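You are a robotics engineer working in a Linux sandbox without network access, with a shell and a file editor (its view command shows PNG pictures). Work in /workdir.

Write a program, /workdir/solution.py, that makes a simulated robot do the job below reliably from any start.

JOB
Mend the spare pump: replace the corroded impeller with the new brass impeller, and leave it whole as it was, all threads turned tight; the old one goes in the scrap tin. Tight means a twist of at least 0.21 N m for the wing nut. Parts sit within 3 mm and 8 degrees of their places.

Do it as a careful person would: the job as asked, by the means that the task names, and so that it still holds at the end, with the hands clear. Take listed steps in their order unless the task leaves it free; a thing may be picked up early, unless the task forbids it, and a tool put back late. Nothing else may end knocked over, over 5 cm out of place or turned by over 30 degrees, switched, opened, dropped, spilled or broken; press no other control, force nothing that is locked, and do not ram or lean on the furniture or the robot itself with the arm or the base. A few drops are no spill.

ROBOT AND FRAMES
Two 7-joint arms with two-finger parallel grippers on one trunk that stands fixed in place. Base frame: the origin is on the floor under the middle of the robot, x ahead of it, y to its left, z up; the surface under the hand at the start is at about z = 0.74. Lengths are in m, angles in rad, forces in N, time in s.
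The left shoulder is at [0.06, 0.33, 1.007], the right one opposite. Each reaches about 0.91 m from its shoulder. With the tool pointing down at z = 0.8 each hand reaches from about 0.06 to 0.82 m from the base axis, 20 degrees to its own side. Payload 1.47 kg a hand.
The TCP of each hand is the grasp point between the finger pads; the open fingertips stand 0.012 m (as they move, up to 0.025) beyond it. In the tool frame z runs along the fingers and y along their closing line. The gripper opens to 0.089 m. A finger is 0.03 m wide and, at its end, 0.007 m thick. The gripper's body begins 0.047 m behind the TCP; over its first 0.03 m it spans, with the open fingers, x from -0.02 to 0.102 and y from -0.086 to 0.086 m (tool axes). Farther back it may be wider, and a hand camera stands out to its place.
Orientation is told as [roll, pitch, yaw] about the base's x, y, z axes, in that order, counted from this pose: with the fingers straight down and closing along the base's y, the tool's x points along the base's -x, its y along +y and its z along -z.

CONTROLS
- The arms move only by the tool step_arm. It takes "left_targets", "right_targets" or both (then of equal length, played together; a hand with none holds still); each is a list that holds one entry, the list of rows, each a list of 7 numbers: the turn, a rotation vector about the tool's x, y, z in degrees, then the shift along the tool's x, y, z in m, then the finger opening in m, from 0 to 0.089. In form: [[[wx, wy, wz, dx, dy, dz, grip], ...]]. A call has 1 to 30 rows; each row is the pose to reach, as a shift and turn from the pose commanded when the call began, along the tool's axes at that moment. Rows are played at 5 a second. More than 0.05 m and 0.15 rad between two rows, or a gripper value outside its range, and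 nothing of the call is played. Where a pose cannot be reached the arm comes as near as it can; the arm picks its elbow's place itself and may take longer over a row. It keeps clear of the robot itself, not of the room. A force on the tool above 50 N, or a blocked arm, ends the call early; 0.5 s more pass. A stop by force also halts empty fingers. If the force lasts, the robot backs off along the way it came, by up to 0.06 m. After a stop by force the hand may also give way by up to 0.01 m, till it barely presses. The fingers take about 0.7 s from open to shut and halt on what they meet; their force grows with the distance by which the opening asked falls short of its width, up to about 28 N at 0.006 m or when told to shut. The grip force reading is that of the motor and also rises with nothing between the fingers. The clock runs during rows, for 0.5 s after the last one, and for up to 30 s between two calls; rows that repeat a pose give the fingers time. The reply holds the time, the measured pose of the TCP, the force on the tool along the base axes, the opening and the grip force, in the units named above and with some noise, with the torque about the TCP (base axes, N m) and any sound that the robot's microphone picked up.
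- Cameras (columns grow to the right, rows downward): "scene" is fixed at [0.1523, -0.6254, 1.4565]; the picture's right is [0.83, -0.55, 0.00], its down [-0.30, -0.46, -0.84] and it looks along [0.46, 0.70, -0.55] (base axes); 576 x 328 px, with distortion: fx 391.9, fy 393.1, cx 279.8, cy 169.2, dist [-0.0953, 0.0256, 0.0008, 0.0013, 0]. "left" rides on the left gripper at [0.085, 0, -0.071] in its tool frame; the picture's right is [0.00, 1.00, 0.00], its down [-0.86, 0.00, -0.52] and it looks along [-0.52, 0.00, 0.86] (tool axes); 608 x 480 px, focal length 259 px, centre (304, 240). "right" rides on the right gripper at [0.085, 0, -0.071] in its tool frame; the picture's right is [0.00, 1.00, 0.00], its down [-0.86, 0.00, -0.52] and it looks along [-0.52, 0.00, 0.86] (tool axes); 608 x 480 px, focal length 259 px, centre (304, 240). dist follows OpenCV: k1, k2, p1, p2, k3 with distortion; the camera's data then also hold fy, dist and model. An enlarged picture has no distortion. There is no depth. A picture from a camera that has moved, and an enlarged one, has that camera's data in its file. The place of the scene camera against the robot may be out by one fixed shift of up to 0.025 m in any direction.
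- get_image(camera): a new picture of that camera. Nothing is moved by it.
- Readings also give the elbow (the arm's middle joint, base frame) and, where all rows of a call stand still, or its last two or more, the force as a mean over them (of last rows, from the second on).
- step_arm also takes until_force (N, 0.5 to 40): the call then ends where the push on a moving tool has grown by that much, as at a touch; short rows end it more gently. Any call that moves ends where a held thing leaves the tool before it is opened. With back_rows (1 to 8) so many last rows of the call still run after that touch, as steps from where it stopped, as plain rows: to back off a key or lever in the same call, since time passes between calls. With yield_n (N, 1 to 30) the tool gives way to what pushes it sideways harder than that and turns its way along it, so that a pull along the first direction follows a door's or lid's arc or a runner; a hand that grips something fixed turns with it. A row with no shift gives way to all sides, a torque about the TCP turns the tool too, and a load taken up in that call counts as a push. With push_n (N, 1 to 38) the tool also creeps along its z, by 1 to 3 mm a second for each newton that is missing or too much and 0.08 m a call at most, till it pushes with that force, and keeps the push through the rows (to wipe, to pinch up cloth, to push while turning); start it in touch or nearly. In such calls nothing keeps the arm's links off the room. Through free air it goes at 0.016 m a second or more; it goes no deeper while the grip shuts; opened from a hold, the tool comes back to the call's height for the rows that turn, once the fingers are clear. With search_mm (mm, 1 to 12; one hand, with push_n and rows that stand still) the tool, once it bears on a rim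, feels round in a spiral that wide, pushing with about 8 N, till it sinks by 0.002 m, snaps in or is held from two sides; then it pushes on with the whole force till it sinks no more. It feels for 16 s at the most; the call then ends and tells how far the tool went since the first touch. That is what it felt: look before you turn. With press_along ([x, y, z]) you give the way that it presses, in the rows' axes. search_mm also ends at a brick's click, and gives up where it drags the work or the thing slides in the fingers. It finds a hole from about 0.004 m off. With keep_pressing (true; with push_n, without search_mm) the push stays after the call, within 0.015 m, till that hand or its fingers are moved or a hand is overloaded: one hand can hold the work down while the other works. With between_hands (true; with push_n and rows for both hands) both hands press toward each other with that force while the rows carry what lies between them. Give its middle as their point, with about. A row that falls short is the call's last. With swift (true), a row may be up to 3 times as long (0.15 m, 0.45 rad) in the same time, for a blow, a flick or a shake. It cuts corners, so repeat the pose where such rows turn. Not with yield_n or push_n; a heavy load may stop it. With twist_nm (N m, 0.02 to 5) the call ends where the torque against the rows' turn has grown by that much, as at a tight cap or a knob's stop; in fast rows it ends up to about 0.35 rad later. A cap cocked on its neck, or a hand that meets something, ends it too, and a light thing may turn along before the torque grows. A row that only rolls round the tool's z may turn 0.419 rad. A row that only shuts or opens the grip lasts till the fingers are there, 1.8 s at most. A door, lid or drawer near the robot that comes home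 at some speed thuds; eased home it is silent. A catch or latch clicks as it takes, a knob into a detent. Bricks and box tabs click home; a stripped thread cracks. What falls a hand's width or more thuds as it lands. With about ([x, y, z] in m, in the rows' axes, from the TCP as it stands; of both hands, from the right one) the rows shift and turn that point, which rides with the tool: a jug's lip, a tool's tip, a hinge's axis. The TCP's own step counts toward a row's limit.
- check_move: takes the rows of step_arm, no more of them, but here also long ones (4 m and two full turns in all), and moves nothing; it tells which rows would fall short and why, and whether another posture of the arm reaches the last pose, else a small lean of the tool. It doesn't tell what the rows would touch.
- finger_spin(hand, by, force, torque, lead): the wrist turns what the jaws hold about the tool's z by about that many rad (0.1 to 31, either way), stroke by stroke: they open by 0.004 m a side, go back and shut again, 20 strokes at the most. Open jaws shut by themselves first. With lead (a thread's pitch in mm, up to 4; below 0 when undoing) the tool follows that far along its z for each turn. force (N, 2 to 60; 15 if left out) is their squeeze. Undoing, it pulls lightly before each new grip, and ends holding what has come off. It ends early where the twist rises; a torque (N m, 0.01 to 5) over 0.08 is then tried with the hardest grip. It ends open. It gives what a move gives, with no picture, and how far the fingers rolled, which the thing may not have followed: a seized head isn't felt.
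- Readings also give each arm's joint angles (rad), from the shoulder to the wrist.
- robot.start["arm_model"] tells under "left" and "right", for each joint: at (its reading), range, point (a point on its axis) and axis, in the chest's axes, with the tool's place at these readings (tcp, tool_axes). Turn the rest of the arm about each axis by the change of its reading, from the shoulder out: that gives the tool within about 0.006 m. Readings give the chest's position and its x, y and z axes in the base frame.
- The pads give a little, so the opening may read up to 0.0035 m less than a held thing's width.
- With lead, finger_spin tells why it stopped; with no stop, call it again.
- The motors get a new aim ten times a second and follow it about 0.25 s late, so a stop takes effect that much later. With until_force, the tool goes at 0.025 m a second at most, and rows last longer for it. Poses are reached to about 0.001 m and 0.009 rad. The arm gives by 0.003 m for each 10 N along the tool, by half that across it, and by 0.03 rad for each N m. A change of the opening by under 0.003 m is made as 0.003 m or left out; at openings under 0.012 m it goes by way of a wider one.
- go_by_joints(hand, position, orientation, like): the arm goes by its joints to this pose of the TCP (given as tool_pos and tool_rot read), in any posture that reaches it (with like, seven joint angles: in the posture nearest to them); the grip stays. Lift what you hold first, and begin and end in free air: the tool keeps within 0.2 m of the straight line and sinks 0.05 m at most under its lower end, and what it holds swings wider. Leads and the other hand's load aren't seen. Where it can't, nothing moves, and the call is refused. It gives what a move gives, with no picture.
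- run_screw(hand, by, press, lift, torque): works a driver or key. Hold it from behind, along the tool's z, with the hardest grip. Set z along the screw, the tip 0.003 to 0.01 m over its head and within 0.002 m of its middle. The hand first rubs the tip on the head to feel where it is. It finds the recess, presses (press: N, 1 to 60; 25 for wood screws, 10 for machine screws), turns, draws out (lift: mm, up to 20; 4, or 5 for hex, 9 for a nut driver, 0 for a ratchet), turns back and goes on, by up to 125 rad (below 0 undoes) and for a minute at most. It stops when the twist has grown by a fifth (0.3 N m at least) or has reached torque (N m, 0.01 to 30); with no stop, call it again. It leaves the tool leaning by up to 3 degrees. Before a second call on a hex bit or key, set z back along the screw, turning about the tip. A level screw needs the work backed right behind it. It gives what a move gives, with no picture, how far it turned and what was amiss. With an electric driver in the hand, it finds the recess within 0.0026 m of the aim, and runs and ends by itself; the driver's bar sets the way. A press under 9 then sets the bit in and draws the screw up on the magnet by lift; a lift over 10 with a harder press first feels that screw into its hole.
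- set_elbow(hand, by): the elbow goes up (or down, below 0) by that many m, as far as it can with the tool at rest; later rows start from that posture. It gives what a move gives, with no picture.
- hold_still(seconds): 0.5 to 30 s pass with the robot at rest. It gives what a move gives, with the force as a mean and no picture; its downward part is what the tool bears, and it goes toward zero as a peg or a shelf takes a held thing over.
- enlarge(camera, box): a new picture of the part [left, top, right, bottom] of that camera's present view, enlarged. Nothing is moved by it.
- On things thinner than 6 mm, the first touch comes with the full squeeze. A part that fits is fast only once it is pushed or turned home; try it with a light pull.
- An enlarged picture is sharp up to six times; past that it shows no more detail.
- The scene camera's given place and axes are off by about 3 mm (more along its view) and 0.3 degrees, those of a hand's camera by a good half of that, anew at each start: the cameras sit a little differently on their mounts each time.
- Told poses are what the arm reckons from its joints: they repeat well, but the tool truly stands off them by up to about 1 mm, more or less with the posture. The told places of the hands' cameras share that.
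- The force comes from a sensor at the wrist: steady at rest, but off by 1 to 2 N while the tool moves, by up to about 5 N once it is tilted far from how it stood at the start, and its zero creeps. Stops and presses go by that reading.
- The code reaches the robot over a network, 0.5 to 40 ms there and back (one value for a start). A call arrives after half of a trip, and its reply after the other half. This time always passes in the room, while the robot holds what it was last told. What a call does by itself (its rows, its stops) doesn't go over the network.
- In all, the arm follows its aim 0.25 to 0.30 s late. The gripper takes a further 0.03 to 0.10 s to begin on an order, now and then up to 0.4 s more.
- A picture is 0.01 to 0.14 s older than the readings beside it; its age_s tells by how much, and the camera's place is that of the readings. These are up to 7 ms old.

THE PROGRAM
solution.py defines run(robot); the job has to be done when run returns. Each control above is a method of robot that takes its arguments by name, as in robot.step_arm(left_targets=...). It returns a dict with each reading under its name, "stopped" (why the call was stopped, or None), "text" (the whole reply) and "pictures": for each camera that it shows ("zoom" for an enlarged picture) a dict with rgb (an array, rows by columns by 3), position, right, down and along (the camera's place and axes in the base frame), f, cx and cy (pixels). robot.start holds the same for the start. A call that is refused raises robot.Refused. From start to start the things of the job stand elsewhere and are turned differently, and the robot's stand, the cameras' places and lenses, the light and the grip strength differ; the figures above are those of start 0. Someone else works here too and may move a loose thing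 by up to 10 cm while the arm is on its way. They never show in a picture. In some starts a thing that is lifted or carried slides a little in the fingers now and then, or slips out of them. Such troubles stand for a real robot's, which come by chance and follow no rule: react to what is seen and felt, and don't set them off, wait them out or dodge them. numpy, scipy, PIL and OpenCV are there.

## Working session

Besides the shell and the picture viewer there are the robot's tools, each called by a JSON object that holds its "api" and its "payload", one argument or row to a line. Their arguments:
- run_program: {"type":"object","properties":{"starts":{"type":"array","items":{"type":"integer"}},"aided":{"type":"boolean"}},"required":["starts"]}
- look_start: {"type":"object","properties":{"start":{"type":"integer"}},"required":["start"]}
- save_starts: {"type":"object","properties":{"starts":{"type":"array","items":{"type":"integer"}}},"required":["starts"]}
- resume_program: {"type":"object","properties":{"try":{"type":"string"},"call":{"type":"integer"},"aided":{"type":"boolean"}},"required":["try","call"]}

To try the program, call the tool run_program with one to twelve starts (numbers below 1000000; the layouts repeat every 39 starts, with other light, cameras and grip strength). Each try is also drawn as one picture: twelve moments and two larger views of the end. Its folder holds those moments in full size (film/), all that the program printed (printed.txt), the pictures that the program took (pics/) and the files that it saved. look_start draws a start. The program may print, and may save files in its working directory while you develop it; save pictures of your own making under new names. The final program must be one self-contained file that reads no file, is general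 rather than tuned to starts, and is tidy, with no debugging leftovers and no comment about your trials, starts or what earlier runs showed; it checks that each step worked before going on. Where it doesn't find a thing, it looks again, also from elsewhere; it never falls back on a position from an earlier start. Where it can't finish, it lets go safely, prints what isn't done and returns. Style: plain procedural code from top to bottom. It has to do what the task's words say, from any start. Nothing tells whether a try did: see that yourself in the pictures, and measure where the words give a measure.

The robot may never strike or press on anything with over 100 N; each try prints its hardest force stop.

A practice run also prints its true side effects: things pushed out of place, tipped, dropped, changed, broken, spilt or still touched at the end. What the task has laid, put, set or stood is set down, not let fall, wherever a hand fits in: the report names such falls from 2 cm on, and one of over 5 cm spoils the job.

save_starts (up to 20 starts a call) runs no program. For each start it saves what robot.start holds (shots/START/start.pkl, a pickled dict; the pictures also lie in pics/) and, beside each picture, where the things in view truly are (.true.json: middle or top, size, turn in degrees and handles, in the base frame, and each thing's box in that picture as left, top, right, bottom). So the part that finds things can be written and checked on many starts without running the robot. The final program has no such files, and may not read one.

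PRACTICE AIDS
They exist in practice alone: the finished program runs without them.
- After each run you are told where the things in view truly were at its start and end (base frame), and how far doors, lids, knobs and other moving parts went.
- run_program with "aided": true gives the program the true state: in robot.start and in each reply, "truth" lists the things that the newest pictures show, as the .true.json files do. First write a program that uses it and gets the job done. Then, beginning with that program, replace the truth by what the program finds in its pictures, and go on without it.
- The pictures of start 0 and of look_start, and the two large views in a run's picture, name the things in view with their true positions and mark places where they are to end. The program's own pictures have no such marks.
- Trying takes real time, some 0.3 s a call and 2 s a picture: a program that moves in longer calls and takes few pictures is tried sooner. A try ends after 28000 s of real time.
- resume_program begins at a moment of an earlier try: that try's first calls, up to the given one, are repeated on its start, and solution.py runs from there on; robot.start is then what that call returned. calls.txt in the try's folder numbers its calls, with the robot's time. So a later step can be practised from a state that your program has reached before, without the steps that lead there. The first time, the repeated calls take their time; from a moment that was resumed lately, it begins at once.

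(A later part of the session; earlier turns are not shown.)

```bash
cd /workdir && cat dev/p3.py
```

```text
# ---------------------------------------------------------------- keeping clear

def on_pump(place):
    return place[2] > W.table + 0.09


def obstacles(name=None, at=None):
    """The top points of all known things, but for a named part and what it covers at this place."""
    tops = np.vstack([W.clutter, [[9.0, 9.0, 0.0]],
                      *[place[:3] + PARTS[other].edges[::2, :3] @ about_z(place[3]).T
                        for other, place in W.place.items() if other != name and not holder(other)]])
    if name is None:
        return tops
    beside = np.linalg.norm(tops[:, :2] - at[:2], axis=1) > PARTS[name].radius
    return tops[beside | (tops[:, 2] > at[2] + PARTS[name].tall)]


def clearance(pose, opening, tops):
    """The gap between the hand, taken as a few boxes, and the nearest of these points."""
    jaw = opening / 2
    middle, half_x, half_y, back = np.array([
        [0.0, 0.016, jaw + 0.008, 0.0], [0.0, 0.016, jaw + 0.015, 0.007], [0.0, 0.015, jaw + 0.035, 0.042],
        [0.0, 0.015, jaw + 0.052, 0.056], [0.0, 0.027, 0.055, 0.068], [0.0, 0.038, 0.055, 0.125],
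        [0.055, 0.057, 0.018, 0.087], [-0.03, 0.033, 0.015, 0.107]]).T
    x, y, z = ((tops - pose[:3]) @ axes(pose)).T[..., None]
    gaps = np.array([abs(x - middle) - half_x, abs(y) - half_y, z + back])
    return np.min(np.linalg.norm(np.maximum(gaps, 0), axis=0) + np.minimum(gaps.max(axis=0), 0))


def best_pose(hand, poses, opening, tops):
    """The clearest and easiest of these poses, and by how much even that one falls short."""
    easy = easy_yaw(hand, poses[0])
    rated = []
    for pose in poses:
        pose[5] = easy + wrap(pose[5] - easy)
        room = clearance(pose, opening, tops)
        fault = (max(0, 0.002 - room) + max(0, stretch(hand, pose) - STRETCH)
                 + 0.1 * max(0, abs(pose[5] - easy) - ROLL)
                 + 0.01 * any(apart(pose, other) < 0.005 and np.allclose(axes(pose), axes(other), atol=0.2)
                              for other in W.blocked))
        effort = 0.05 * np.linalg.norm(pose[3:5]) + 0.002 * abs(pose[5] - W.aim[hand][5]) + 0.001 * abs(pose[5] - easy)
        rated.append((100 * fault + effort - min(room, 0.025), fault, pose))
    _, fault, pose = min(rated, key=lambda entry: entry[0])
    return pose, fault


def holding_poses(point, level, hold, yaws):
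    pitch, offset = hold
    return [pose_at(point[:3] + offset * heading(yaw), level + 0.015 * abs(np.sin(pitch)), yaw, pitch) for yaw in yaws]


def grip_pose(hand, name, place, hold, yaws=None):
    """The best pose in which to hold a part that stands at this place, and its fault."""
    part = PARTS[name]
    if yaws is None:
        lined_up = part is NUT or (part.edges is IMPELLER_EDGES and hold == SQUARE)
        yaws = place[3] + np.arange(0.0, 6.0, part.period) if lined_up else W.aim[hand][5] + ROUND
    poses = holding_poses(place, place[2] - W.table + part.grip, hold, yaws)
    return best_pose(hand, poses, part.width + SLACK, obstacles(name, place))


# ---------------------------------------------------------------- finding things

def hover(hand, point, level=CRUISE, yaws=None, back=0.0):
    """Bring a hand's camera straight over a point, or back from there by a little."""
    retire(OTHER[hand])
    poses = []
    for yaw in W.aim[hand][5] + ROUND if yaws is None else yaws:
        for pitch in (0.0, 0.1, 0.2, 0.35):
            pose = pose_at(point, level, yaw, pitch)
            pose[:2] -= (axes(pose) @ (CAMERA - [back, 0.0, 0.0]))[:2]
            poses.append(pose)
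    pose, _ = best_pose(hand, poses, 0.04, obstacles())
    travel(hand, within_reach(hand, pose), grip=0.0)


def sight(hand, name, guess, spread=0.012, rise=0.0, least=0.27, fallen=False):
    """The part's best fit near the guess in an enlarged picture, upright or also fallen; or None."""
    part = PARTS[name]
    picture = look(hand, guess[:3] + part.tall / 2 * UP, part.radius + spread)
    if picture is None:
        return None
    fits = [fit(picture, shape, guess, spread, rise) for shape in (part, *(part.lies if fallen else ()))]
    seen = max(fits, key=lambda seen: seen.score * np.sqrt(len(seen.shape.edges)))
    return seen if seen.score > least else None


def could_be_at(name, place):
    """Whether a part could be at this place, for all that is known of the other things."""
    if "pump" not in W.place:
        return True
    if any(apart(place, there) < 0.011 and (PARTS[other] is PARTS[name] or not on_pump(there))
           for other, there in W.place.items() if other not in (name, "pump", "scrap tin") and not holder(other)):
        return False
    if on_pump(place):
        return apart(place, W.place["pump"]) < 0.09
    tops = obstacles(name, place)
    beneath = (np.linalg.norm(tops[:, :2] - place[:2], axis=1) < 0.008) & (tops[:, 2] > W.table + 0.03)
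    return apart(place, W.place["pump"]) > 0.06 and not beneath.any()


def spot(hand, name, picture, foot, rise=0.0, least=0.27):
    """What looks like the part in this picture, with its foot at about this height; the best first."""
    part = PARTS[name]
    yaw = W.place[name][3] if name in W.place else 0.0
    guesses = [np.r_[guess[:3], yaw] for guess in patches(picture, part, foot) if could_be_at(name, guess)]
    sightings = [sight(hand, name, guess, 0.008 + 0.3 * part.radius, rise, least, fallen=True) for guess in guesses[:6]]
    return sorted((seen for seen in sightings if seen and could_be_at(name, seen.place)), key=lambda seen: -seen.score)


def nearer_hand(point):
    return "left" if point[1] > -0.06 else "right"


def search(name, levels=((0.0, 0.0), (PUMP_TOP, 0.014))):
    """Look for a part all over the table, nearest its last place first; make sure from straight above."""
    last = W.place.get(name, MIDDLE)
    for view in 2 * [last, *sorted(VIEWS, key=lambda view: apart(view, last))]:
        hand = nearer_hand(view)
        hover(hand, view, 0.3, back=0.08)
        picture = look(hand)
        sightings = [(seen, rise) for foot, rise in levels for seen in spot(hand, name, picture, foot, rise, 0.2)]
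        for seen, rise in sorted(sightings, key=lambda entry: -entry[0].score):
            hand = nearer_hand(seen.place)
            hover(hand, seen.place, back=0.35 * PARTS[name].radius)
            seen = sight(hand, name, seen.place, 0.012, rise, 0.38 if PARTS[name] is CAP else 0.25, fallen=True)
            if seen and could_be_at(name, seen.place):
                return seen
    raise Lost(f"the {name} is nowhere to be seen")


def find(hand, name):
    """Measure a standing part's place from straight above; look round for it if it has gone."""
    part, last = PARTS[name], W.place[name]
    hover(hand, last, back=0.35 * part.radius)
    seen = sight(hand, name, last, fallen=not on_pump(last)) or search(name)
    W.place[name] = seen.place
    if seen.shape is not part or abs(seen.place[2] - last[2]) > 0.005:
        W.astray.add(name)
        raise Trouble(f"the {name} does not stand as it should")
    return seen.place


def choose_berth(name, wish, room=0.0):
    """Keep a bare piece of table near the wish, with room for the fingers, to stand a part on."""
    radius, pump = max(PARTS[name].radius, room), W.place["pump"]
    for view in (wish, *VIEWS[1:4]):
        hover("left", view, 0.3, back=0.09)
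        bare = np.uint8(disc_mean(table_map(look("left"), "wood", 0.0), 0.004) > 0.55)
        good = CELL * cv2.distanceTransform(bare, cv2.DIST_L2, 5) > radius + 0.03
        good &= (np.linalg.norm(GRID[..., :2] - pump[:2], axis=-1) > 0.2) & (GRID[..., 0] < pump[0] - 0.05)
        for other, place in [*W.place.items(), *W.berth.items()]:
            if other not in (name, "pump") and not on_pump(place):
                good &= np.linalg.norm(GRID[..., :2] - place[:2], axis=-1) > radius + PARTS[other].radius + 0.035
        points = GRID[good & (GRID[..., 0] > 0.33)]
        if len(points):
            W.berth[name] = points[np.argmin(np.linalg.norm(points[:, :2] - wish[:2], axis=1))] + W.table * UP
            return
    raise Trouble(f"there is no room for the {name}")


def probe(hand, point, expected, yaw=None):
    """The height over the table at which the shut fingertips meet something at this point."""
    pose = pose_at(point, expected + 0.025, W.aim[hand][5] if yaw is None else yaw)
    travel(hand, within_reach(hand, pose), grip=0.0)
    touched = feel(hand, raised(W.aim[hand], -0.04), 3.5)
    found = height(hand) if touched else -1.0
    move(hand, over(hand, 0.02))
    return found


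# ---------------------------------------------------------------- handling

def holder(name):
    return next((hand for hand in HANDS if W.held[hand] and W.held[hand].name == name), None)


def grasp(hand, name, pose):
    """Go down round a part and shut the fingers on it."""
    part, place = PARTS[name], W.place[name]
    above = within_reach(hand, raised(pose, part.tall - part.grip + 0.01))
    travel(hand, above, grip=part.width + SLACK, exact=True)
    seen = sight(hand, name, place, 0.008, least=0.18)
    if seen is None or apart(seen.place, place) > 0.006:
        raise Trouble(f"the {name} is no longer where it was seen")
    if feel(hand, pose, step=0.003):
        W.blocked.append(pose)
    else:
        set_grip(hand, 0.0)
        if -0.004 < width(hand) - part.width < 0.003:
            W.blocked.clear()
            return
        if part is NUT and not on_pump(place) and width(hand) > 0.012:
            W.held[hand] = SimpleNamespace(name=name, hold=(MOST_PITCH, 0.0), turn=0.0)
            W.astray.add(name)
            raise Trouble(f"the {name} stands on its head")
        set_grip(hand, max(part.width, width(hand)) + SLACK)
    move(hand, above)
    raise Trouble(f"the fingers missed the {name}")


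def lift(hand, name, hold, force):
    """Take the gripped part up. False if it is held fast."""
    place, pose = W.place[name], W.aim[hand]
    W.held[hand] = SimpleNamespace(name=name, hold=hold, turn=place[3] - pose[5], rise=PARTS[name].grip)
    if feel(hand, over(hand, 0.045 if on_pump(place) else 0.015), force, 0.003):
        W.held[hand] = None
        return False
    return True


def take(hand, name, hold):
    """Grip a part where it was just seen and lift it."""
    pose, fault = grip_pose(hand, name, W.place[name], hold)
    if fault > 0:
        raise Trouble(f"the {hand} hand can't get at the {name}")
    grasp(hand, name, pose)
    if not lift(hand, name, hold, 25.0):
        raise Trouble(f"the {name} is stuck")


def release(hand, name):
    """Open the fingers and take them up clear of the part."""
    part = PARTS[name]
    W.held[hand] = None
    set_grip(hand, max(part.width, width(hand)) + SLACK)
    move(hand, over(hand, part.tall - part.grip + 0.015))


def set_down(hand, place):
    """Stand the held part at this place."""
    held = W.held[hand]
    yaws = W.aim[hand][5] + ROUND
    if held.hold[0] == MOST_PITCH:
        yaws = bearing(W.shoulder[hand] - place[:3]) + np.linspace(-0.75, 0.75, 7)
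    pose, fault = grip_pose(hand, held.name, place, held.hold, yaws)
    if fault > 0:
        raise Trouble(f"the {hand} hand can't get the {held.name} to its place")
    travel(hand, raised(pose, 0.03))
    if not feel(hand, raised(pose, -0.02)) or measured(hand)[2] > pose[2] + 0.018:
        raise Trouble(f"the {held.name} found no footing")
    W.place[held.name] = np.r_[place[:3], pose[5] + held.turn]
    release(hand, held.name)


def park(hand):
    set_down(hand, W.berth[W.held[hand].name])


def carrier(name, *places):
    """The hand, and its way of holding a part, that serves best at all of these places."""
    for hold in HOLDS:
        for hand in HANDS:
            if all(grip_pose(hand, name, place, hold)[1] == 0 for place in places):
                return hand, hold
    W.blocked.clear()
    raise Trouble(f"no hand can get at the {name}")


def fetch(name):
    """Have a part in the left hand, upright; where that can't be done at once, by way of its berth."""
    hand = holder(name)
    if hand and (hand == "right" or W.held[hand].hold != SQUARE):
        park(hand)
    if not holder(name):
        hand, hold = carrier(name, find("left", name))
        if hand == "right":
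            find(hand, name)
        take(hand, name, hold)
        fetch(name)


# ---------------------------------------------------------------- fallen parts

def floor_under(name):
    """The height of what a fallen part lies on, as far as that can be told."""
    place, seat = W.place[name], W.seat[name]
    if not on_pump(place):
        return 0.0
    if name in NUTS:
        return COVER_SEAT + COVER.tall if apart(place, W.place["pump"]) < COVER.width / 2 else NUT_SEAT
    return seat[2] - W.table if apart(place, seat) < 0.012 else IMPELLER_SEAT


def rescue_plan(name, shape):
    """The hand and the pose with which to get at a fallen part, and the hold to put it down in."""
    part, place, floor = PARTS[name], W.place[name], floor_under(name)
    level = floor + (0.002 if part is NUT or part is CAP else part.grip)
    tops = obstacles(name, np.r_[place[:2], W.table + floor])
    lined_up = place[3] + np.arange(0.0, 6.2, shape.period or ROUND[1])
    ways = [(lined_up, BY_THE_HEAD, (shape.tip, BY_THE_HEAD[1]))] if shape is not part and shape.tip else []
    ways += [(yaws, hold, hold) for hold in HOLDS for yaws in (lined_up, ROUND)]
    plans = [(*best_pose(hand, holding_poses(place, level, hold, yaws), part.span + SLACK, tops), hand, final)
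             for yaws, hold, final in ways for hand in HANDS]
    pose, _, hand, final = min(plans, key=lambda plan: round(plan[1], 3))
    return hand, pose, final


def rescue(name, shape):
    """Pick up a fallen part by feel, coming in along the fingers with a wide opening."""
    hand, pose, final = rescue_plan(name, shape)
    opening, outward = PARTS[name].span + SLACK, np.r_[-axes(pose)[:, 2], 0.0, 0.0, 0.0]
    start = within_reach(hand, pose + outward * (W.table + CRUISE - pose[2]) / outward[2])
    retire(OTHER[hand])
    travel(hand, start, grip=opening, exact=True)
    if feel(hand, pose + 0.03 * outward) or feel(hand, pose):
        move(hand, W.aim[hand] + 0.003 * outward)
    set_grip(hand, 0.0)
    if width(hand) > 0.002:
        W.held[hand] = SimpleNamespace(name=name, hold=final, turn=W.place[name][3] - pose[5])
        if not feel(hand, over(hand, 0.025), 15.0, 0.003):
            W.blocked.clear()
            return move(hand, start)
    W.held[hand] = None
    W.blocked.append(pose)
    set_grip(hand, opening)
    move(hand, start)


def stands_free(name):
    """Whether an upright part is clear of all else, and easy for the left hand to take."""
    place = W.place[name]
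    return grip_pose("left", name, place, SQUARE)[1] == 0 and all(
        apart(place, there) > PARTS[name].radius + PARTS[other].radius
        for other, there in W.place.items() if other != name)


def back_on_stud(name):
    """Whether an upright part is a wing nut that sits squarely on its own stud."""
    place, seat = W.place[name], W.seat[name]
    if name not in NUTS or apart(place, seat) > 0.0025:
        return False
    easy = easy_yaw("left", seat)
    foot = probe("left", seat, NUT_SEAT + NUT.tall + 0.004, easy + wrap(place[3] - easy, np.pi)) - NUT.tall
    place[2] = W.table + max(foot, NUT_SEAT)
    return -0.002 < foot - NUT_SEAT < 0.008


def recover(name):
    """Get a part that has fallen back on its foot, where the job can go on with it."""
    for _ in range(10):
        if holder(name):
            park(holder(name))
        seen = search(name)
        W.place[name] = seen.place
        if seen.shape is PARTS[name] and (back_on_stud(name) if on_pump(seen.place) else stands_free(name)):
            W.astray.remove(name)
            return
        choose_berth(name, MIDDLE, 0.06)
        rescue(name, seen.shape)
    raise Lost(f"the {name} does not stand up again")
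```

```bash
cd /workdir && cat dev/p4.py; cat dev/build.sh dev/trace.py dev/x3.py dev/tr.sh
```

```text
# ---------------------------------------------------------------- wing nuts

def stroke(axis, yaw, rise, **options):
    """Turn the left hand round an upright axis to this yaw, rising as it goes."""
    start = W.aim["left"]
    count = int(np.ceil(max(abs(yaw - start[5]) / 0.4, abs(rise) / 0.0004)))
    poses = []
    for share in np.arange(1, count + 1) / count:
        angle = share * (yaw - start[5])
        pose = turned(raised(start, share * rise), angle)
        pose[:2] = axis[:2] + about_z(angle)[:2, :2] @ (start[:2] - axis[:2])
        poses.append(pose)
    return play("left", poses, **options)


def regrip(axis, turn, rise):
    """Let go of the wings, swing round them by half a turn and grip them again."""
    start = W.aim["left"]
    centred = np.r_[axis[:2], start[2] + rise, start[3:]]
    swing = [turned(centred, turn * k / 8) for k in range(1, 9)]
    play("left", [raised(start, rise), centred, *swing, swing[-1]], [0.0, *[WING_ROOM] * 9, 0.0])
    if abs(width("left") - NUT.width) > 0.003:
        raise Trouble("the fingers missed a wing nut's wings")


def grip_wings(name, yaw):
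    """Grip a wing nut on its stud, with the hand within half a turn short of this yaw."""
    place = find("left", name)
    pose = within_reach("left", pose_at(W.seat[name], STUD_TIP + 0.008, yaw - (yaw - place[3]) % np.pi))
    pose[2] = place[2] + NUT.grip
    grasp("left", name, pose)


def unscrew(name):
    """Turn a wing nut off its stud, half a turn at a time, and lift it."""
    axis = W.seat[name]
    last = easy_yaw("left", axis) + np.pi / 2
    grip_wings(name, last)
    for _ in range(24):
        before, rest = measured("left"), push("left")
        turn = last - W.aim["left"][5]
        stroke(axis, last, 0.003)
        after = measured("left")
        if after[2] - before[2] > 0.002 and push("left") - rest > -2.0:
            W.place[name][3] = last
            pulled = W.aim["left"]
            if lift("left", name, SQUARE, 8.0):
                return
            move("left", pulled)
        if turn > 3.0:
            axis[:2] += 0.4 * ((before + after)[:2] / 2 - axis[:2])
        W.place[name][2] += PITCH * turn / (2 * np.pi)
        regrip(axis, -np.pi, PITCH * turn / (2 * np.pi) - 0.003)
    raise Trouble(f"the {name} does not come off")


def is_fast(pull):
    """Whether the gripped part stays put under a light pull."""
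    start = raised(W.aim["left"], measured("left")[2] - W.aim["left"][2])
    play("left", [raised(start, pull)] * 3)
    fast = push("left") - W.free_push < -1.5
    play("left", [start])
    return fast


def tighten():
    """Turn on in small steps. True once the twist is well over what is asked."""
    for step in range(16):
        start = W.aim["left"]
        play("left", [turned(start, -0.05)] * 3)
        if abs(twist("left") - W.free_twist) > 1.8 * TIGHT:
            return True
        if step >= 7 and abs(twist("left") - W.free_twist) < 0.1:
            break
    return False


def start_thread(name, first):
    """Set a wing nut on its stud at this yaw, and turn it till it holds."""
    axis = W.seat[name]
    fetch(name)
    if insert(axis, [first], NUT_SEAT + 0.006, STUD_TIP, 6.0):
        for _ in range(4):
            stroke(axis, first - np.pi, -0.0015)
            if is_fast(0.0035):
                W.held["left"] = None
                W.place[name] = axis + [0.0, 0.0, 0.0055, 0.0]
                return
            stroke(axis, first, 0.0015)
        move("left", over("left", 0.03))
    park("left")
    raise Trouble(f"the {name} does not take the thread")


def screw_on(name):
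    """Put a wing nut on its stud and turn it down tight."""
    axis = W.seat[name]
    first = easy_yaw("left", axis) + np.pi / 2
    if not holder(name) and on_pump(W.place[name]):
        grip_wings(name, first)
    else:
        start_thread(name, first)
    place = W.place[name]
    for _ in range(24):
        if W.aim["left"][5] < first - 2.4:
            regrip(axis, np.pi, place[2] + NUT.grip - W.aim["left"][2])
        start = W.aim["left"][5]
        stopped = stroke(axis, first - np.pi, -0.001, twist_nm=0.12)
        place[2] = max(place[2] - PITCH * (start - W.aim["left"][5]) / (2 * np.pi), axis[2])
        if stopped and tighten():
            release("left", name)
            if probe("left", axis, NUT_SEAT + NUT.tall) > NUT_SEAT + NUT.tall + 0.002:
                take_off(name)
                raise Trouble(f"the {name} jammed before it was down")
            return
    raise Trouble(f"the {name} does not come tight")


# ---------------------------------------------------------------- the job

def insert(point, yaws, home, clear, force):
    """Lower the held part over a point and feel for the way in. True once its foot is at home."""
    rise = W.held["left"].rise
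    for yaw in yaws:
        above = within_reach("left", pose_at(point, clear + rise + 0.008, yaw))
        goal = within_reach("left", pose_at(point, clear + rise, yaw))
        goal[2] = W.table + home + rise - 0.006
        travel("left", above, exact=True)
        W.free_push, W.free_twist = push("left"), twist("left")
        feel("left", goal)
        if height("left") - rise > home + 0.0025:
            play("left", [W.aim["left"]] * 2, push_n=force, search_mm=5)
        if height("left") - rise < home + 0.0025:
            return True
        feel("left", np.r_[W.aim["left"][:2], above[2] + 0.015, W.aim["left"][3:]], 15.0, 0.004)
    return False


def check_hold(name):
    """Bring the held part over the pump and see whether it has slid or turned in the fingers."""
    held, pump = W.held["left"], W.place["pump"]
    travel("left", within_reach("left", pose_at(pump, CRUISE, matching_yaws(name, [0.0])[0])))
    pose = measured("left")
    seen = sight("left", name, np.r_[pose[:2], pose[2] - held.rise - 0.002, pose[5] + held.turn], 0.003, 0.005)
    if seen is None or pose[2] - seen.place[2] > held.rise + 0.003:
        park("left")
        raise Trouble(f"the {name} has slid in the fingers")
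    held.turn = seen.place[3] - pose[5]


def matching_yaws(name, nudges):
    """The tool's yaws that line the held part up with the pump."""
    period = 2 * np.pi if name == "cover" else PARTS[name].period
    yaw = W.place["pump"][3] - W.held["left"].turn
    easy = easy_yaw("left", W.place["pump"])
    yaw = easy + wrap(yaw - easy, period)
    if abs(yaw - easy) > ROLL + 0.4:
        yaw = easy + wrap(yaw - easy, PARTS[name].period)
    return [yaw + nudge for nudge in nudges]


def leave_seated(name, seat, offset=0.0):
    """Let go of a part in the pump and feel whether its top is as low as it should be."""
    pump = W.place["pump"]
    W.place[name] = np.array([pump[0], pump[1], W.table + seat, W.aim["left"][5] + W.held["left"].turn])
    release("left", name)
    top = probe("left", pump[:3] + offset * heading(W.aim["left"][5]), seat + PARTS[name].tall)
    if abs(top - seat - PARTS[name].tall) > 0.002:
        raise Trouble(f"the {name} does not sit home")


def place_pump():
    """See the cover from opposite sides and feel its top; that also trues up the left camera."""
    cover, tools, sightings = W.place["cover"], [], []
    easy = easy_yaw("left", cover)
    for yaw in (easy - np.pi / 2, easy + np.pi / 2):
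        hover("left", cover, yaws=[yaw], back=0.026)
        tools.append(axes(measured("left")))
        sightings.append(sight("left", "cover", cover, 0.015, 0.009))
    if None in sightings:
        raise Trouble("the pump can't be made out")
    places = np.array([seen.place for seen in sightings])
    middle = places.mean(axis=0)
    top = probe("left", middle[:3] + 0.008 * heading(W.aim["left"][5]), COVER_SEAT + COVER.tall)
    if top < 0:
        raise Trouble("the pump isn't where it was seen")
    W.table += top - COVER_SEAT - COVER.tall
    sums = np.vstack([np.c_[-tool, np.eye(3)[:, :2]] for tool in tools])
    solved = np.linalg.lstsq(sums, np.ravel(places[:, :3] - (W.table + COVER_SEAT) * UP), rcond=None)[0]
    W.camera_shift["left"] += solved[:3]
    return np.array([solved[3], solved[4], W.table, middle[3]])


def survey():
    """Find the pump, the brass impeller and the tin, and work out where the pump's parts sit."""
    unfold("right", rest_pose("right"), [-0.2, -0.6, 0.0, 2.2, 0.0, 1.5, 0.0])
    unfold("left", pose_at((0.56, 0.12), 0.42, 0.0), [0.4, 0.4, 0.0, 0.9, 0.0, 1.9, -2.7])
    set_grip("left", 0.0)
    picture = look("left")
    note_clutter(picture)
    wanted = {"cover": COVER_SEAT, "brass impeller": 0.0, "scrap tin": 0.0}
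    sightings = {name: spot("left", name, picture, foot) for name, foot in wanted.items()}
    for name, foot in wanted.items():
        W.place[name] = (sightings[name][0] if sightings[name] else search(name, [(foot, 0.0)])).place
    pump = place_pump()
    pump[3] += max(THIRDS, key=lambda turn: fit(picture, PUMP, pump + [0.0, 0.0, 0.0, turn], 0.003).score)
    W.place["pump"] = pump
    W.place["brass impeller"][2] = W.place["scrap tin"][2] = W.table
    for name, seat in (("cover", COVER_SEAT), ("shaft cap", CAP_SEAT), ("corroded impeller", IMPELLER_SEAT)):
        W.seat[name] = pump + [0.0, 0.0, seat, 0.0]
    for name, turn in zip(NUTS, THIRDS):
        W.seat[name] = pump + [*STUD_CIRCLE * heading(pump[3] + turn)[:2], NUT_SEAT, 0.0]
    W.place.update({name: seat.copy() for name, seat in W.seat.items()})
    W.seat["brass impeller"] = W.seat["corroded impeller"]
    choose_berth("cover", pump[:2] + BESIDE)


def take_off(name):
    """Take a part off the pump and stand it on the table."""
    if not holder(name) and on_pump(W.place[name]):
        choose_berth(name, W.place["pump"][:2] + BESIDE)
        if name in NUTS:
            unscrew(name)
        fetch(name)
    if holder(name):
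        park(holder(name))


def scrap(name):
    """Stand the old impeller in the tin, with whichever hand reaches that."""
    def in_tin():
        return W.place["scrap tin"] + [0.0, 0.0, TIN_FLOOR, 0.0]

    if not holder(name):
        choose_berth(name, MIDDLE)
    if not holder(name) and on_pump(W.place[name]):
        fetch(name)
    hand = holder(name)
    if hand and grip_pose(hand, name, in_tin(), W.held[hand].hold)[1] > 0:
        park(hand)
    if not holder(name):
        place = find("left", name)
        try:
            hand, hold = carrier(name, place, in_tin())
        except Trouble:
            fetch(name)
            raise
        if hand == "right":
            find(hand, name)
        take(hand, name, hold)
    find(hand, "scrap tin")
    set_down(hand, in_tin())
    if apart(find(hand, name), W.place["scrap tin"]) > 0.04:
        raise Trouble(f"the {name} is not in the tin")
    del W.berth[name]


def fit_impeller(name):
    if not holder(name):
        choose_berth(name, MIDDLE)
    fetch(name)
    check_hold(name)
    if not insert(W.place["pump"], matching_yaws(name, (0.0, 0.1, -0.1)), IMPELLER_SEAT, CAP_SEAT + 0.012, 10.0):
        park("left")
        raise Trouble(f"the {name} does not go on the shaft")
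    leave_seated(name, IMPELLER_SEAT, 0.02)


def fit_cap(name):
    fetch(name)
    if insert(W.place["pump"], [easy_yaw("left", W.place["pump"])], CAP_SEAT + 0.0015, CAP_SEAT + 0.012, 8.0):
        for force in (16.0, 26.0):
            feel("left", raised(W.aim["left"], -0.025), force, 0.001)
            if is_fast(0.003):
                leave_seated(name, CAP_SEAT)
                return
        move("left", over("left", 0.04))
    park("left")
    raise Trouble(f"the {name} does not snap on")


def fit_cover(name):
    fetch(name)
    check_hold(name)
    if not insert(W.place["pump"], matching_yaws(name, (0.0, 0.025, -0.025)), COVER_SEAT, CAP_SEAT + CAP.tall, 10.0):
        park("left")
        raise Trouble(f"the {name} does not go over the studs")
    leave_seated(name, COVER_SEAT, 0.008)


def insist(step, *arguments):
    """Do a step, and try it again a few times if it goes wrong."""
    for tries_left in range(9, -1, -1):
        try:
            for name in sorted(W.astray):
                recover(name)
            return step(*arguments)
        except (Trouble, W.robot.Refused) as trouble:
            print(f"{trouble}; " + ("trying again" if tries_left else "giving up"))
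            for hand in HANDS:
                if not W.held[hand] and W.grip[hand] == 0 and width(hand) > 0.002:
                    set_grip(hand, min(width(hand) + SLACK, 0.089))
            if not tries_left:
                raise


def run(robot):
    wake(robot)
    steps = [("find the pump, the brass impeller and the tin", survey)]
    steps += [(f"take off the {name}", take_off, name) for name in (*NUTS, "cover", "shaft cap")]
    steps += [("put the corroded impeller in the tin", scrap, "corroded impeller"),
              ("fit the brass impeller", fit_impeller, "brass impeller"),
              ("fit the shaft cap", fit_cap, "shaft cap"),
              ("fit the cover", fit_cover, "cover")]
    steps += [(f"tighten the {name}", screw_on, name) for name in NUTS]
    try:
        while steps:
            insist(*steps[0][1:])
            steps.pop(0)
        print("The pump is mended.")
    except (Lost, Trouble, robot.Refused) as trouble:
        print(f"Not done, as {trouble}: " + "; ".join(step[0] for step in steps))
    for hand in HANDS:
        try:
            if W.held[hand]:
                park(hand)
            retire(hand)
        except (Trouble, robot.Refused) as trouble:
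            print(f"The {hand} hand is not clear: {trouble}")
#!/bin/sh
# build.sh [extra files] -> solution.py
cd /workdir; cat dev/p1.py dev/p2.py dev/p3.py dev/p4.py "$@" > solution.py; python3 -m py_compile solution.py && wc -l solution.py


# ======== dev tracing (not part of the final program)
import traceback as _tb, functools as _ft
LIMIT = 1700
_T = SimpleNamespace(f=open('trace.txt', 'w', buffering=1), n=0, pics=0, truth=None, depth=0)
def _log(*a): print(' ' * _T.depth, *a, file=_T.f)
def _fmt(v):
    if isinstance(v, np.ndarray): return '[' + ' '.join('%.4f' % x for x in v.ravel()[:8]) + ']'
    if isinstance(v, float): return '%.4f' % v
    if isinstance(v, (list, tuple)): return '(' + ','.join(_fmt(x) for x in v[:6]) + ')'
    if isinstance(v, SimpleNamespace) and hasattr(v, 'score'): return _shape(v.shape) + _fmt(v.place) + '%.2f' % v.score
    if isinstance(v, (dict, SimpleNamespace)): return '.'
    return str(v)
class _Robot:
    def __init__(s, r): s.r = r; s.start = r.start; s.Refused = r.Refused
    def __getattr__(s, name):
        def call(**kw):
            _T.n += 1
            try: r = getattr(s.r, name)(**kw)
            except s.r.Refused as e:
                _log('#%d REFUSED' % _T.n, name, str(e)[:300]); raise
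            if r.get('time', 0) > LIMIT: raise RuntimeError('time limit')
            if name == 'step_arm':
                h = 'left' if 'left_targets' in kw else 'right'
                old = W.reply; W.reply = r; m = measured(h); W.reply = old
                snd = [l for l in r['text'].splitlines() if l.startswith('heard')]
                _log('#%d t%.0f %s n%d' % (_T.n, r['time'], h[0], len(kw[h + '_targets'][0])), {k: v for k, v in kw.items() if 'targets' not in k} or '',
                     'p %.4f %.4f %.4f l %.3f %.3f y %.3f' % tuple(m), 'F %.1f %.1f %.1f' % tuple(r[h + '_force']), 'Mz %.2f' % r[h + '_moment'][2],
                     'w %.4f q %.1f %.1f %.2f' % (r[h + '_grip_width'], *[r[h + '_joint angles'][k] for k in (0, 2, 6)]), (r['stopped'] or '').replace('stopped in row','STOP').replace(' (%s hand)' % h,'').replace('the force on the tool changed by as','touch')[:60].split(' much')[0], *snd, *[l[:150] for l in r['text'].splitlines() if 'out of reach' in l])
            else:
                _T.pics += 1; _T.truth = r.get('truth'); _log('#%d' % _T.n, name, kw)
            return r
        return call
def _shape(s): return next(k for k, v in globals().items() if v is s)
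def _near(place, part):
    key = {'NUT': 'wing', 'CAP': 'cap', 'BRA': 'brass', 'COR': 'corroded', 'COV': 'cover', 'TIN': 'tin', 'PUM': 'zzz'}[_shape(part)[:3]]
    c = [t for t in _T.truth or [] if key in t['name'] and 'centre' in t]
    if not c: return ''
    t = min(c, key=lambda t: apart(t['centre'], place))
    return 'TRUE %s foot %.3f yaw %.0f tilt %.0f' % (t['centre'], t['foot_top_z'][0], t['yaw'], t['tilt'])
def _wrap(name):
    f = globals()[name]
    @_ft.wraps(f)
    def g(*a, **k):
        if name != 'fit': _log('>', name, *[_fmt(x) for x in a if not callable(x)], *['%s=%s' % (x, _fmt(y)) for x, y in k.items()])
        _T.depth += 1
        try: r = f(*a, **k)
        except Exception as e:
            _log('!', name, type(e).__name__, e); raise
        finally: _T.depth -= 1
        if name == 'fit': _log('fit', _shape(a[1]), _fmt(r.place), 'score %.2f' % r.score, _near(r.place, a[1]))
        elif r is not None: _log('<', name, _fmt(r))
        return r
    globals()[name] = g
for _n in ('fit find search choose_berth probe grasp lift take set_down park carrier fetch unscrew is_fast tighten screw_on insert '
           'leave_seated survey take_off scrap fit_impeller fit_cap fit_cover check_hold start_thread unfold recover rescue rescue_plan stands_free back_on_stud').split():
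    if _n in globals(): _wrap(_n)
_insert, _set_down = insert, set_down
def _held(hand):
    if W.held[hand] and 'truth' in W.robot.start:
        m = measured(hand); look(hand, m[:3], PARTS[W.held[hand].name].radius + 0.01)
        _log('HELD', W.held[hand].name, _fmt(m), 'turn %.3f' % W.held[hand].turn, _near(m, PARTS[W.held[hand].name]))
_travel = travel
def travel(hand, pose, grip=None, exact=False):
    _travel(hand, pose, grip, exact)
    if W.held[hand] and pose[2] < W.table + CRUISE - 0.005: _held(hand)
_run = run
def run(robot):
    try: _run(_Robot(robot))
    except Exception:
        _log(_tb.format_exc()); print(_tb.format_exc()[-150:])
    _log('END shift', _fmt(W.camera_shift['left']), 'table %.4f' % W.table)


# ======== dev: deliberate drops during the job
_X = SimpleNamespace(rng=None, done=set(), step=None)
_move = move
def move(hand, pose, grip=None, rest=0):
    held = W.held[hand]
    if _X.rng is None: _X.rng = np.random.default_rng(int(1e6 * W.robot.start['left_tool_pos'][0]) + SEED)
    if held and not W.astray and (_X.step, held.name) not in _X.done and np.linalg.norm(pose[:3] - W.aim[hand][:3]) > 0.01:
        p = W.aim[hand] + (pose - W.aim[hand]) * _X.rng.random()
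        heavy = PARTS[held.name].radius > 0.02
        near = apart(p, W.place['pump']) < 0.07
        if _X.rng.random() < CHANCE * (1.5 if near else 0.7) and (not heavy or near or p[2] < W.table + 0.12):
            _X.done.add((_X.step, held.name))
            _move(hand, p, grip)
            W.held[hand] = None
            set_grip(hand, min(0.089, width(hand) + 0.008)); W.robot.hold_still(seconds=1.0)
            W.held[hand] = held
            _log('DROP', held.name, _fmt(p - np.r_[W.place['pump'][:3], 0, 0, 0]))
            print('DROP', held.name[:9], end=': ')
            set_grip(hand, 0.0)
    return _move(hand, pose, grip, rest)
_insist = insist
def insist(step, *a):
    _X.step = step.__name__
    return _insist(step, *a)
SEED, CHANCE = 0, 0.2
#!/bin/sh
# tr.sh run from to : condensed trace
grep -v 'enlarge\|get_image' /workdir/runs/$1/trace.txt | awk '!/ fit / || /score 0.(2[4-9]|[3-9])/' | sed 's/^ *//' | cut -c1-${4:-170} | sed -n "/$2/,\$p" | head -${3:-60}
```

```bash
cd /workdir && sh dev/build.sh dev/trace.py
```

```text
1281 solution.py
```

{"api": "run_program", "payload": {
  "starts": [6,12,13,16,31,37,3,17,19,21,22,24],
  "aided": true
}}

```text
start 6: the program ran to its end; ended at 887 s after 435 calls; force stops 0; side effects: none; picture: runs/025_start6/film.png
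truly, at the start (base frame, m): brass impeller middle [0.469, 0.058, 0.754], turned 92.0 degrees; pump cover middle [0.668, 0.1, 0.886], turned -90.0 degrees; wing nut middle [0.618, 0.1, 0.884], turned -90.0 degrees; wing nut middle [0.711, 0.046, 0.884], turned -90.0 degrees; wing nut middle [0.711, 0.154, 0.884], turned -90.0 degrees; scrap tin top [0.589, -0.103, 0.744], turned -101.0 degrees; scrap tin middle [0.589, -0.103, 0.757], turned -101.0 degrees
truly, at the end (base frame, m): brass impeller middle [0.68, 0.1, 0.866], turned 90.0 degrees; pump cover middle [0.669, 0.099, 0.886], turned -90.0 degrees; wing nut middle [0.618, 0.1, 0.884], turned 48.0 degrees; wing nut middle [0.711, 0.046, 0.884], turned 45.0 degrees; wing nut middle [0.711, 0.154, 0.884], turned 47.0 degrees; corroded impeller middle [0.589, -0.103, 0.758], turned -120.0 degrees; scrap tin top [0.589, -0.103, 0.744], turned -101.0 degrees
The pump is mended.

start 12: the program ran to its end; ended at 864 s after 437 calls; force stops 0; side effects: none; picture: runs/025_start12/film.png
truly, at the start (base frame, m): brass impeller middle [0.598, 0.413, 0.754], turned -134.0 degrees; pump cover middle [0.618, 0.25, 0.886], turned -90.0 degrees; shaft cap middle [0.63, 0.25, 0.888], turned -90.0 degrees; wing nut middle [0.568, 0.25, 0.884], turned -90.0 degrees; wing nut middle [0.661, 0.196, 0.884], turned -90.0 degrees; wing nut middle [0.661, 0.304, 0.884], turned -90.0 degrees; scrap tin top [0.618, -0.059, 0.744], turned -102.0 degrees
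truly, at the end (base frame, m): pump cover middle [0.619, 0.25, 0.886], turned -90.0 degrees; shaft cap middle [0.63, 0.25, 0.888], turned -121.0 degrees; wing nut middle [0.568, 0.25, 0.884], turned 59.0 degrees; wing nut middle [0.661, 0.196, 0.884], turned 42.0 degrees; wing nut middle [0.661, 0.304, 0.884], turned 55.0 degrees; corroded impeller middle [0.618, -0.06, 0.758], turned -105.0 degrees; scrap tin top [0.618, -0.059, 0.744], turned -102.0 degrees
The pump is mended.

start 13: the program ran to its end; ended at 1214 s after 606 calls; force stops 0; side effects: none; picture: runs/025_start13/film.png
truly, at the start (base frame, m): brass impeller middle [0.478, 0.095, 0.754], turned -90.0 degrees; pump cover middle [0.618, 0.25, 0.886], turned -90.0 degrees; shaft cap middle [0.63, 0.25, 0.888], turned -90.0 degrees; wing nut middle [0.568, 0.25, 0.884], turned -90.0 degrees; wing nut middle [0.661, 0.196, 0.884], turned -90.0 degrees; wing nut middle [0.661, 0.304, 0.884], turned -90.0 degrees; scrap tin top [0.761, -0.072, 0.744], turned -111.0 degrees
truly, at the end (base frame, m): pump cover middle [0.618, 0.249, 0.886], turned -90.0 degrees; wing nut middle [0.568, 0.25, 0.884], turned 60.0 degrees; wing nut middle [0.661, 0.196, 0.884], turned -138.0 degrees; wing nut middle [0.661, 0.304, 0.884], turned -139.0 degrees; corroded impeller middle [0.758, -0.07, 0.758], turned -75.0 degrees; scrap tin top [0.761, -0.072, 0.744], turned -111.0 degrees
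the third wing nut slipped out of the fingers; trying again
the corroded impeller slipped out of the fingers; trying again
the first wing nut slipped out of the fingers; trying again
the first wing nut slipped out of the fingers; trying again
the first wing nut slipped out of the fingers; trying again
The pump is mended.

start 16: the program ran to its end; ended at 184 s after 119 calls; force stops 0; side effects: none; picture: runs/025_start16/film.png
truly, at the start (base frame, m): brass impeller middle [0.498, 0.083, 0.754], turned -137.0 degrees; pump cover middle [0.668, 0.1, 0.886], turned -90.0 degrees; wing nut middle [0.618, 0.1, 0.884], turned -90.0 degrees; wing nut middle [0.711, 0.046, 0.884], turned -90.0 degrees; wing nut middle [0.711, 0.154, 0.884], turned -90.0 degrees; scrap tin top [0.689, -0.253, 0.744], turned -69.0 degrees
truly, at the end (base frame, m): brass impeller middle [0.498, 0.083, 0.754], turned -137.0 degrees; pump cover middle [0.668, 0.1, 0.886], turned -90.0 degrees; shaft cap middle [0.68, 0.1, 0.888], turned -90.0 degrees; wing nut middle [0.618, 0.1, 0.884], turned -90.0 degrees; wing nut middle [0.711, 0.046, 0.884], turned -90.0 degrees; wing nut middle [0.711, 0.154, 0.884], turned -90.0 degrees; scrap tin top [0.689, -0.253, 0.744], turned -69.0 degrees
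the first wing nut is no longer where it was seen; trying again
the first wing nut is no longer where it was seen; trying again
the first wing nut is no longer where it was seen; trying again
the first wing nut is no longer where it was seen; trying again
the first wing nut is no longer where it was seen; trying again
the first wing nut is no longer where it was seen; trying again
the first wing nut is no longer where it was seen; trying again
the first wing nut is no longer where it was seen; trying again
the first wing nut is no longer where it was seen; trying again
the first wing nut is no longer where it was seen; giving up
Not done, as the first wing nut is no longer where it was seen: take off the first wing nut; take off the second wing nut; take off the third wing nut; take off the cover; take off the shaft cap; put the corroded impeller in the tin; fit the brass impeller; fit the shaft cap; fit the cover; tighten the first wing nut; tighten the second wing nut; tighten the third wing nut

start 31: the program ran to its end; ended at 1190 s after 604 calls; force stops 0; side effects: none; picture: runs/025_start31/film.png
truly, at the start (base frame, m): brass impeller middle [0.711, -0.075, 0.754], turned -98.0 degrees; pump cover middle [0.668, 0.1, 0.886], turned -90.0 degrees; shaft cap middle [0.68, 0.1, 0.888], turned -90.0 degrees; wing nut middle [0.618, 0.1, 0.884], turned -90.0 degrees; wing nut middle [0.711, 0.046, 0.884], turned -90.0 degrees; wing nut middle [0.711, 0.154, 0.884], turned -90.0 degrees; scrap tin top [0.64, -0.279, 0.744], turned -99.0 degrees
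truly, at the end (base frame, m): pump cover middle [0.667, 0.099, 0.886], turned -90.0 degrees; wing nut middle [0.618, 0.1, 0.884], turned 28.0 degrees; wing nut middle [0.711, 0.046, 0.884], turned 18.0 degrees; wing nut middle [0.711, 0.154, 0.884], turned 46.0 degrees; corroded impeller middle [0.64, -0.28, 0.758], turned -90.0 degrees; scrap tin top [0.64, -0.279, 0.744], turned -99.0 degrees; scrap tin middle [0.64, -0.279, 0.757], turned -99.0 degrees
the brass impeller does not go on the shaft; trying again
the third wing nut does not take the thread; trying again
the third wing nut is no longer where it was seen; trying again
the third wing nut does not take the thread; trying again
The pump is mended.

start 37: the program ran to its end; ended at 980 s after 497 calls; force stops 0; side effects: none; picture: runs/025_start37/film.png
truly, at the start (base frame, m): brass impeller middle [0.763, 0.244, 0.754], turned -165.0 degrees; pump cover middle [0.618, 0.25, 0.886], turned -90.0 degrees; shaft cap middle [0.63, 0.25, 0.888], turned -90.0 degrees; wing nut middle [0.568, 0.25, 0.884], turned -90.0 degrees; wing nut middle [0.661, 0.196, 0.884], turned -90.0 degrees; wing nut middle [0.661, 0.304, 0.884], turned -90.0 degrees; scrap tin top [0.699, -0.036, 0.744], turned -106.0 degrees
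truly, at the end (base frame, m): brass impeller middle [0.63, 0.25, 0.866], turned -151.0 degrees; pump cover middle [0.618, 0.249, 0.886], turned -89.0 degrees; shaft cap middle [0.63, 0.25, 0.888], turned -144.0 degrees; wing nut middle [0.568, 0.25, 0.884], turned -119.0 degrees; wing nut middle [0.661, 0.196, 0.884], turned 54.0 degrees; wing nut middle [0.661, 0.304, 0.884], turned 57.0 degrees; corroded impeller middle [0.7, -0.036, 0.758], turned -90.0 degrees; scrap tin top [0.699, -0.036, 0.744], turned -106.0 degrees
the brass impeller has slid in the fingers; trying again
The pump is mended.

start 3: the program ran to its end; ended at 889 s after 441 calls; force stops 0; side effects: none; picture: runs/025_start3/film.png
truly, at the start (base frame, m): brass impeller middle [0.496, 0.139, 0.754], turned -99.0 degrees; pump cover middle [0.618, 0.15, 0.886], turned -90.0 degrees; shaft cap middle [0.63, 0.15, 0.888], turned -90.0 degrees; wing nut middle [0.568, 0.15, 0.884], turned -90.0 degrees; wing nut middle [0.661, 0.096, 0.884], turned -90.0 degrees; wing nut middle [0.661, 0.204, 0.884], turned -90.0 degrees; scrap tin top [0.595, -0.03, 0.744], turned -12.0 degrees
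truly, at the end (base frame, m): brass impeller middle [0.63, 0.15, 0.866], turned -151.0 degrees; pump cover middle [0.617, 0.15, 0.886], turned -90.0 degrees; shaft cap middle [0.63, 0.15, 0.888], turned -106.0 degrees; wing nut middle [0.661, 0.204, 0.884], turned 37.0 degrees; corroded impeller middle [0.594, -0.031, 0.758], turned -120.0 degrees; scrap tin top [0.595, -0.03, 0.744], turned -12.0 degrees
The pump is mended.

start 17: the program ran to its end; ended at 825 s after 306 calls; force stops 0; side effects: none; picture: runs/025_start17/film.png
truly, at the start (base frame, m): brass impeller middle [0.632, 0.003, 0.754], turned 140.0 degrees; pump cover middle [0.618, 0.15, 0.886], turned -90.0 degrees; shaft cap middle [0.63, 0.15, 0.888], turned -90.0 degrees; wing nut middle [0.568, 0.15, 0.884], turned -90.0 degrees; wing nut middle [0.661, 0.096, 0.884], turned -90.0 degrees; wing nut middle [0.661, 0.204, 0.884], turned -90.0 degrees; scrap tin top [0.606, -0.215, 0.744], turned -59.0 degrees
truly, at the end (base frame, m): brass impeller middle [0.632, 0.003, 0.754], turned 140.0 degrees; pump cover middle [0.618, 0.15, 0.886], turned -90.0 degrees; shaft cap middle [0.63, 0.15, 0.888], turned -90.0 degrees; wing nut middle [0.568, 0.15, 0.884], turned -90.0 degrees; wing nut middle [0.661, 0.096, 0.884], turned -125.0 degrees; wing nut middle [0.661, 0.204, 0.884], turned -124.0 degrees; scrap tin top [0.606, -0.215, 0.744], turned -59.0 degrees; scrap tin middle [0.606, -0.215, 0.757], turned -59.0 degrees
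the first wing nut does not stand as it should; trying again
Not done, as the first wing nut does not stand up again: take off the first wing nut; take off the second wing nut; take off the third wing nut; take off the cover; take off the shaft cap; put the corroded impeller in the tin; fit the brass impeller; fit the shaft cap; fit the cover; tighten the first wing nut; tighten the second wing nut; tighten the third wing nut

start 19: the program ran to its end; ended at 927 s after 475 calls; force stops 0; side effects: none; picture: runs/025_start19/film.png
truly, at the start (base frame, m): brass impeller middle [0.468, 0.158, 0.754], turned -38.0 degrees; pump cover middle [0.618, 0.15, 0.886], turned -90.0 degrees; shaft cap middle [0.63, 0.15, 0.888], turned -90.0 degrees; wing nut middle [0.568, 0.15, 0.884], turned -90.0 degrees; wing nut middle [0.661, 0.096, 0.884], turned -90.0 degrees; wing nut middle [0.661, 0.204, 0.884], turned -90.0 degrees; scrap tin top [0.744, -0.031, 0.744], turned 78.0 degrees
truly, at the end (base frame, m): brass impeller middle [0.63, 0.149, 0.866], turned -31.0 degrees; pump cover middle [0.618, 0.15, 0.886], turned -91.0 degrees; shaft cap middle [0.63, 0.15, 0.888], turned -47.0 degrees; wing nut middle [0.568, 0.15, 0.884], turned 32.0 degrees; wing nut middle [0.661, 0.096, 0.884], turned 34.0 degrees; wing nut middle [0.661, 0.204, 0.884], turned 34.0 degrees; corroded impeller middle [0.745, -0.028, 0.758], turned -90.0 degrees
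The pump is mended.

start 21: the program ran to its end; ended at 785 s after 303 calls; force stops 0; side effects: none; picture: runs/025_start21/film.png
truly, at the start (base frame, m): brass impeller middle [0.489, 0.065, 0.754], turned -17.0 degrees; pump cover middle [0.618, 0.2, 0.886], turned -90.0 degrees; shaft cap middle [0.63, 0.2, 0.888], turned -90.0 degrees; wing nut middle [0.568, 0.2, 0.884], turned -90.0 degrees; wing nut middle [0.661, 0.146, 0.884], turned -90.0 degrees; wing nut middle [0.661, 0.254, 0.884], turned -90.0 degrees; scrap tin top [0.69, -0.12, 0.744], turned -114.0 degrees
truly, at the end (base frame, m): brass impeller middle [0.489, 0.065, 0.754], turned -17.0 degrees; pump cover middle [0.618, 0.2, 0.886], turned -90.0 degrees; shaft cap middle [0.63, 0.2, 0.888], turned -90.0 degrees; wing nut middle [0.568, 0.2, 0.884], turned -90.0 degrees; wing nut middle [0.661, 0.146, 0.884], turned -90.0 degrees; wing nut middle [0.661, 0.254, 0.884], turned -80.0 degrees
the first wing nut does not stand as it should; trying again
Not done, as the first wing nut does not stand up again: take off the first wing nut; take off the second wing nut; take off the third wing nut; take off the cover; take off the shaft cap; put the corroded impeller in the tin; fit the brass impeller; fit the shaft cap; fit the cover; tighten the first wing nut; tighten the second wing nut; tighten the third wing nut

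start 22: the program ran to its end; ended at 815 s after 300 calls; force stops 0; side effects: none; picture: runs/025_start22/film.png
truly, at the start (base frame, m): brass impeller middle [0.528, -0.001, 0.754], turned -79.0 degrees; pump cover middle [0.668, 0.15, 0.886], turned -90.0 degrees; wing nut middle [0.618, 0.15, 0.884], turned -90.0 degrees; wing nut middle [0.711, 0.096, 0.884], turned -90.0 degrees; wing nut middle [0.711, 0.204, 0.884], turned -90.0 degrees; scrap tin top [0.621, -0.222, 0.744], turned -61.0 degrees; scrap tin middle [0.621, -0.222, 0.757], turned -61.0 degrees
truly, at the end (base frame, m): brass impeller middle [0.528, -0.001, 0.754], turned -79.0 degrees; pump cover middle [0.668, 0.15, 0.886], turned -90.0 degrees; shaft cap middle [0.68, 0.15, 0.888], turned -90.0 degrees; wing nut middle [0.618, 0.15, 0.884], turned -90.0 degrees; wing nut middle [0.711, 0.096, 0.884], turned -49.0 degrees; wing nut middle [0.711, 0.204, 0.884], turned -125.0 degrees; scrap tin top [0.621, -0.222, 0.744], turned -61.0 degrees
the first wing nut does not stand as it should; trying again
Not done, as the first wing nut does not stand up again: take off the first wing nut; take off the second wing nut; take off the third wing nut; take off the cover; take off the shaft cap; put the corroded impeller in the tin; fit the brass impeller; fit the shaft cap; fit the cover; tighten the first wing nut; tighten the second wing nut; tighten the third wing nut

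start 24: the program ran to its end; ended at 811 s after 305 calls; force stops 0; side effects: none; picture: runs/025_start24/film.png
truly, at the start (base frame, m): brass impeller middle [0.447, -0.095, 0.754], turned 12.0 degrees; pump cover middle [0.618, 0.15, 0.886], turned -90.0 degrees; shaft cap middle [0.63, 0.15, 0.888], turned -90.0 degrees; wing nut middle [0.568, 0.15, 0.884], turned -90.0 degrees; wing nut middle [0.661, 0.096, 0.884], turned -90.0 degrees; wing nut middle [0.661, 0.204, 0.884], turned -90.0 degrees; scrap tin top [0.592, -0.107, 0.744], turned -63.0 degrees
truly, at the end (base frame, m): brass impeller middle [0.447, -0.095, 0.754], turned 12.0 degrees; pump cover middle [0.618, 0.15, 0.886], turned -90.0 degrees; wing nut middle [0.568, 0.15, 0.884], turned -90.0 degrees; wing nut middle [0.661, 0.096, 0.884], turned -90.0 degrees; wing nut middle [0.661, 0.204, 0.884], turned 26.0 degrees; scrap tin top [0.592, -0.107, 0.744], turned -63.0 degrees
the first wing nut does not stand as it should; trying again
Not done, as the first wing nut does not stand up again: take off the first wing nut; take off the second wing nut; take off the third wing nut; take off the cover; take off the shaft cap; put the corroded impeller in the tin; fit the brass impeller; fit the shaft cap; fit the cover; tighten the first wing nut; tighten the second wing nut; tighten the third wing nut
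```

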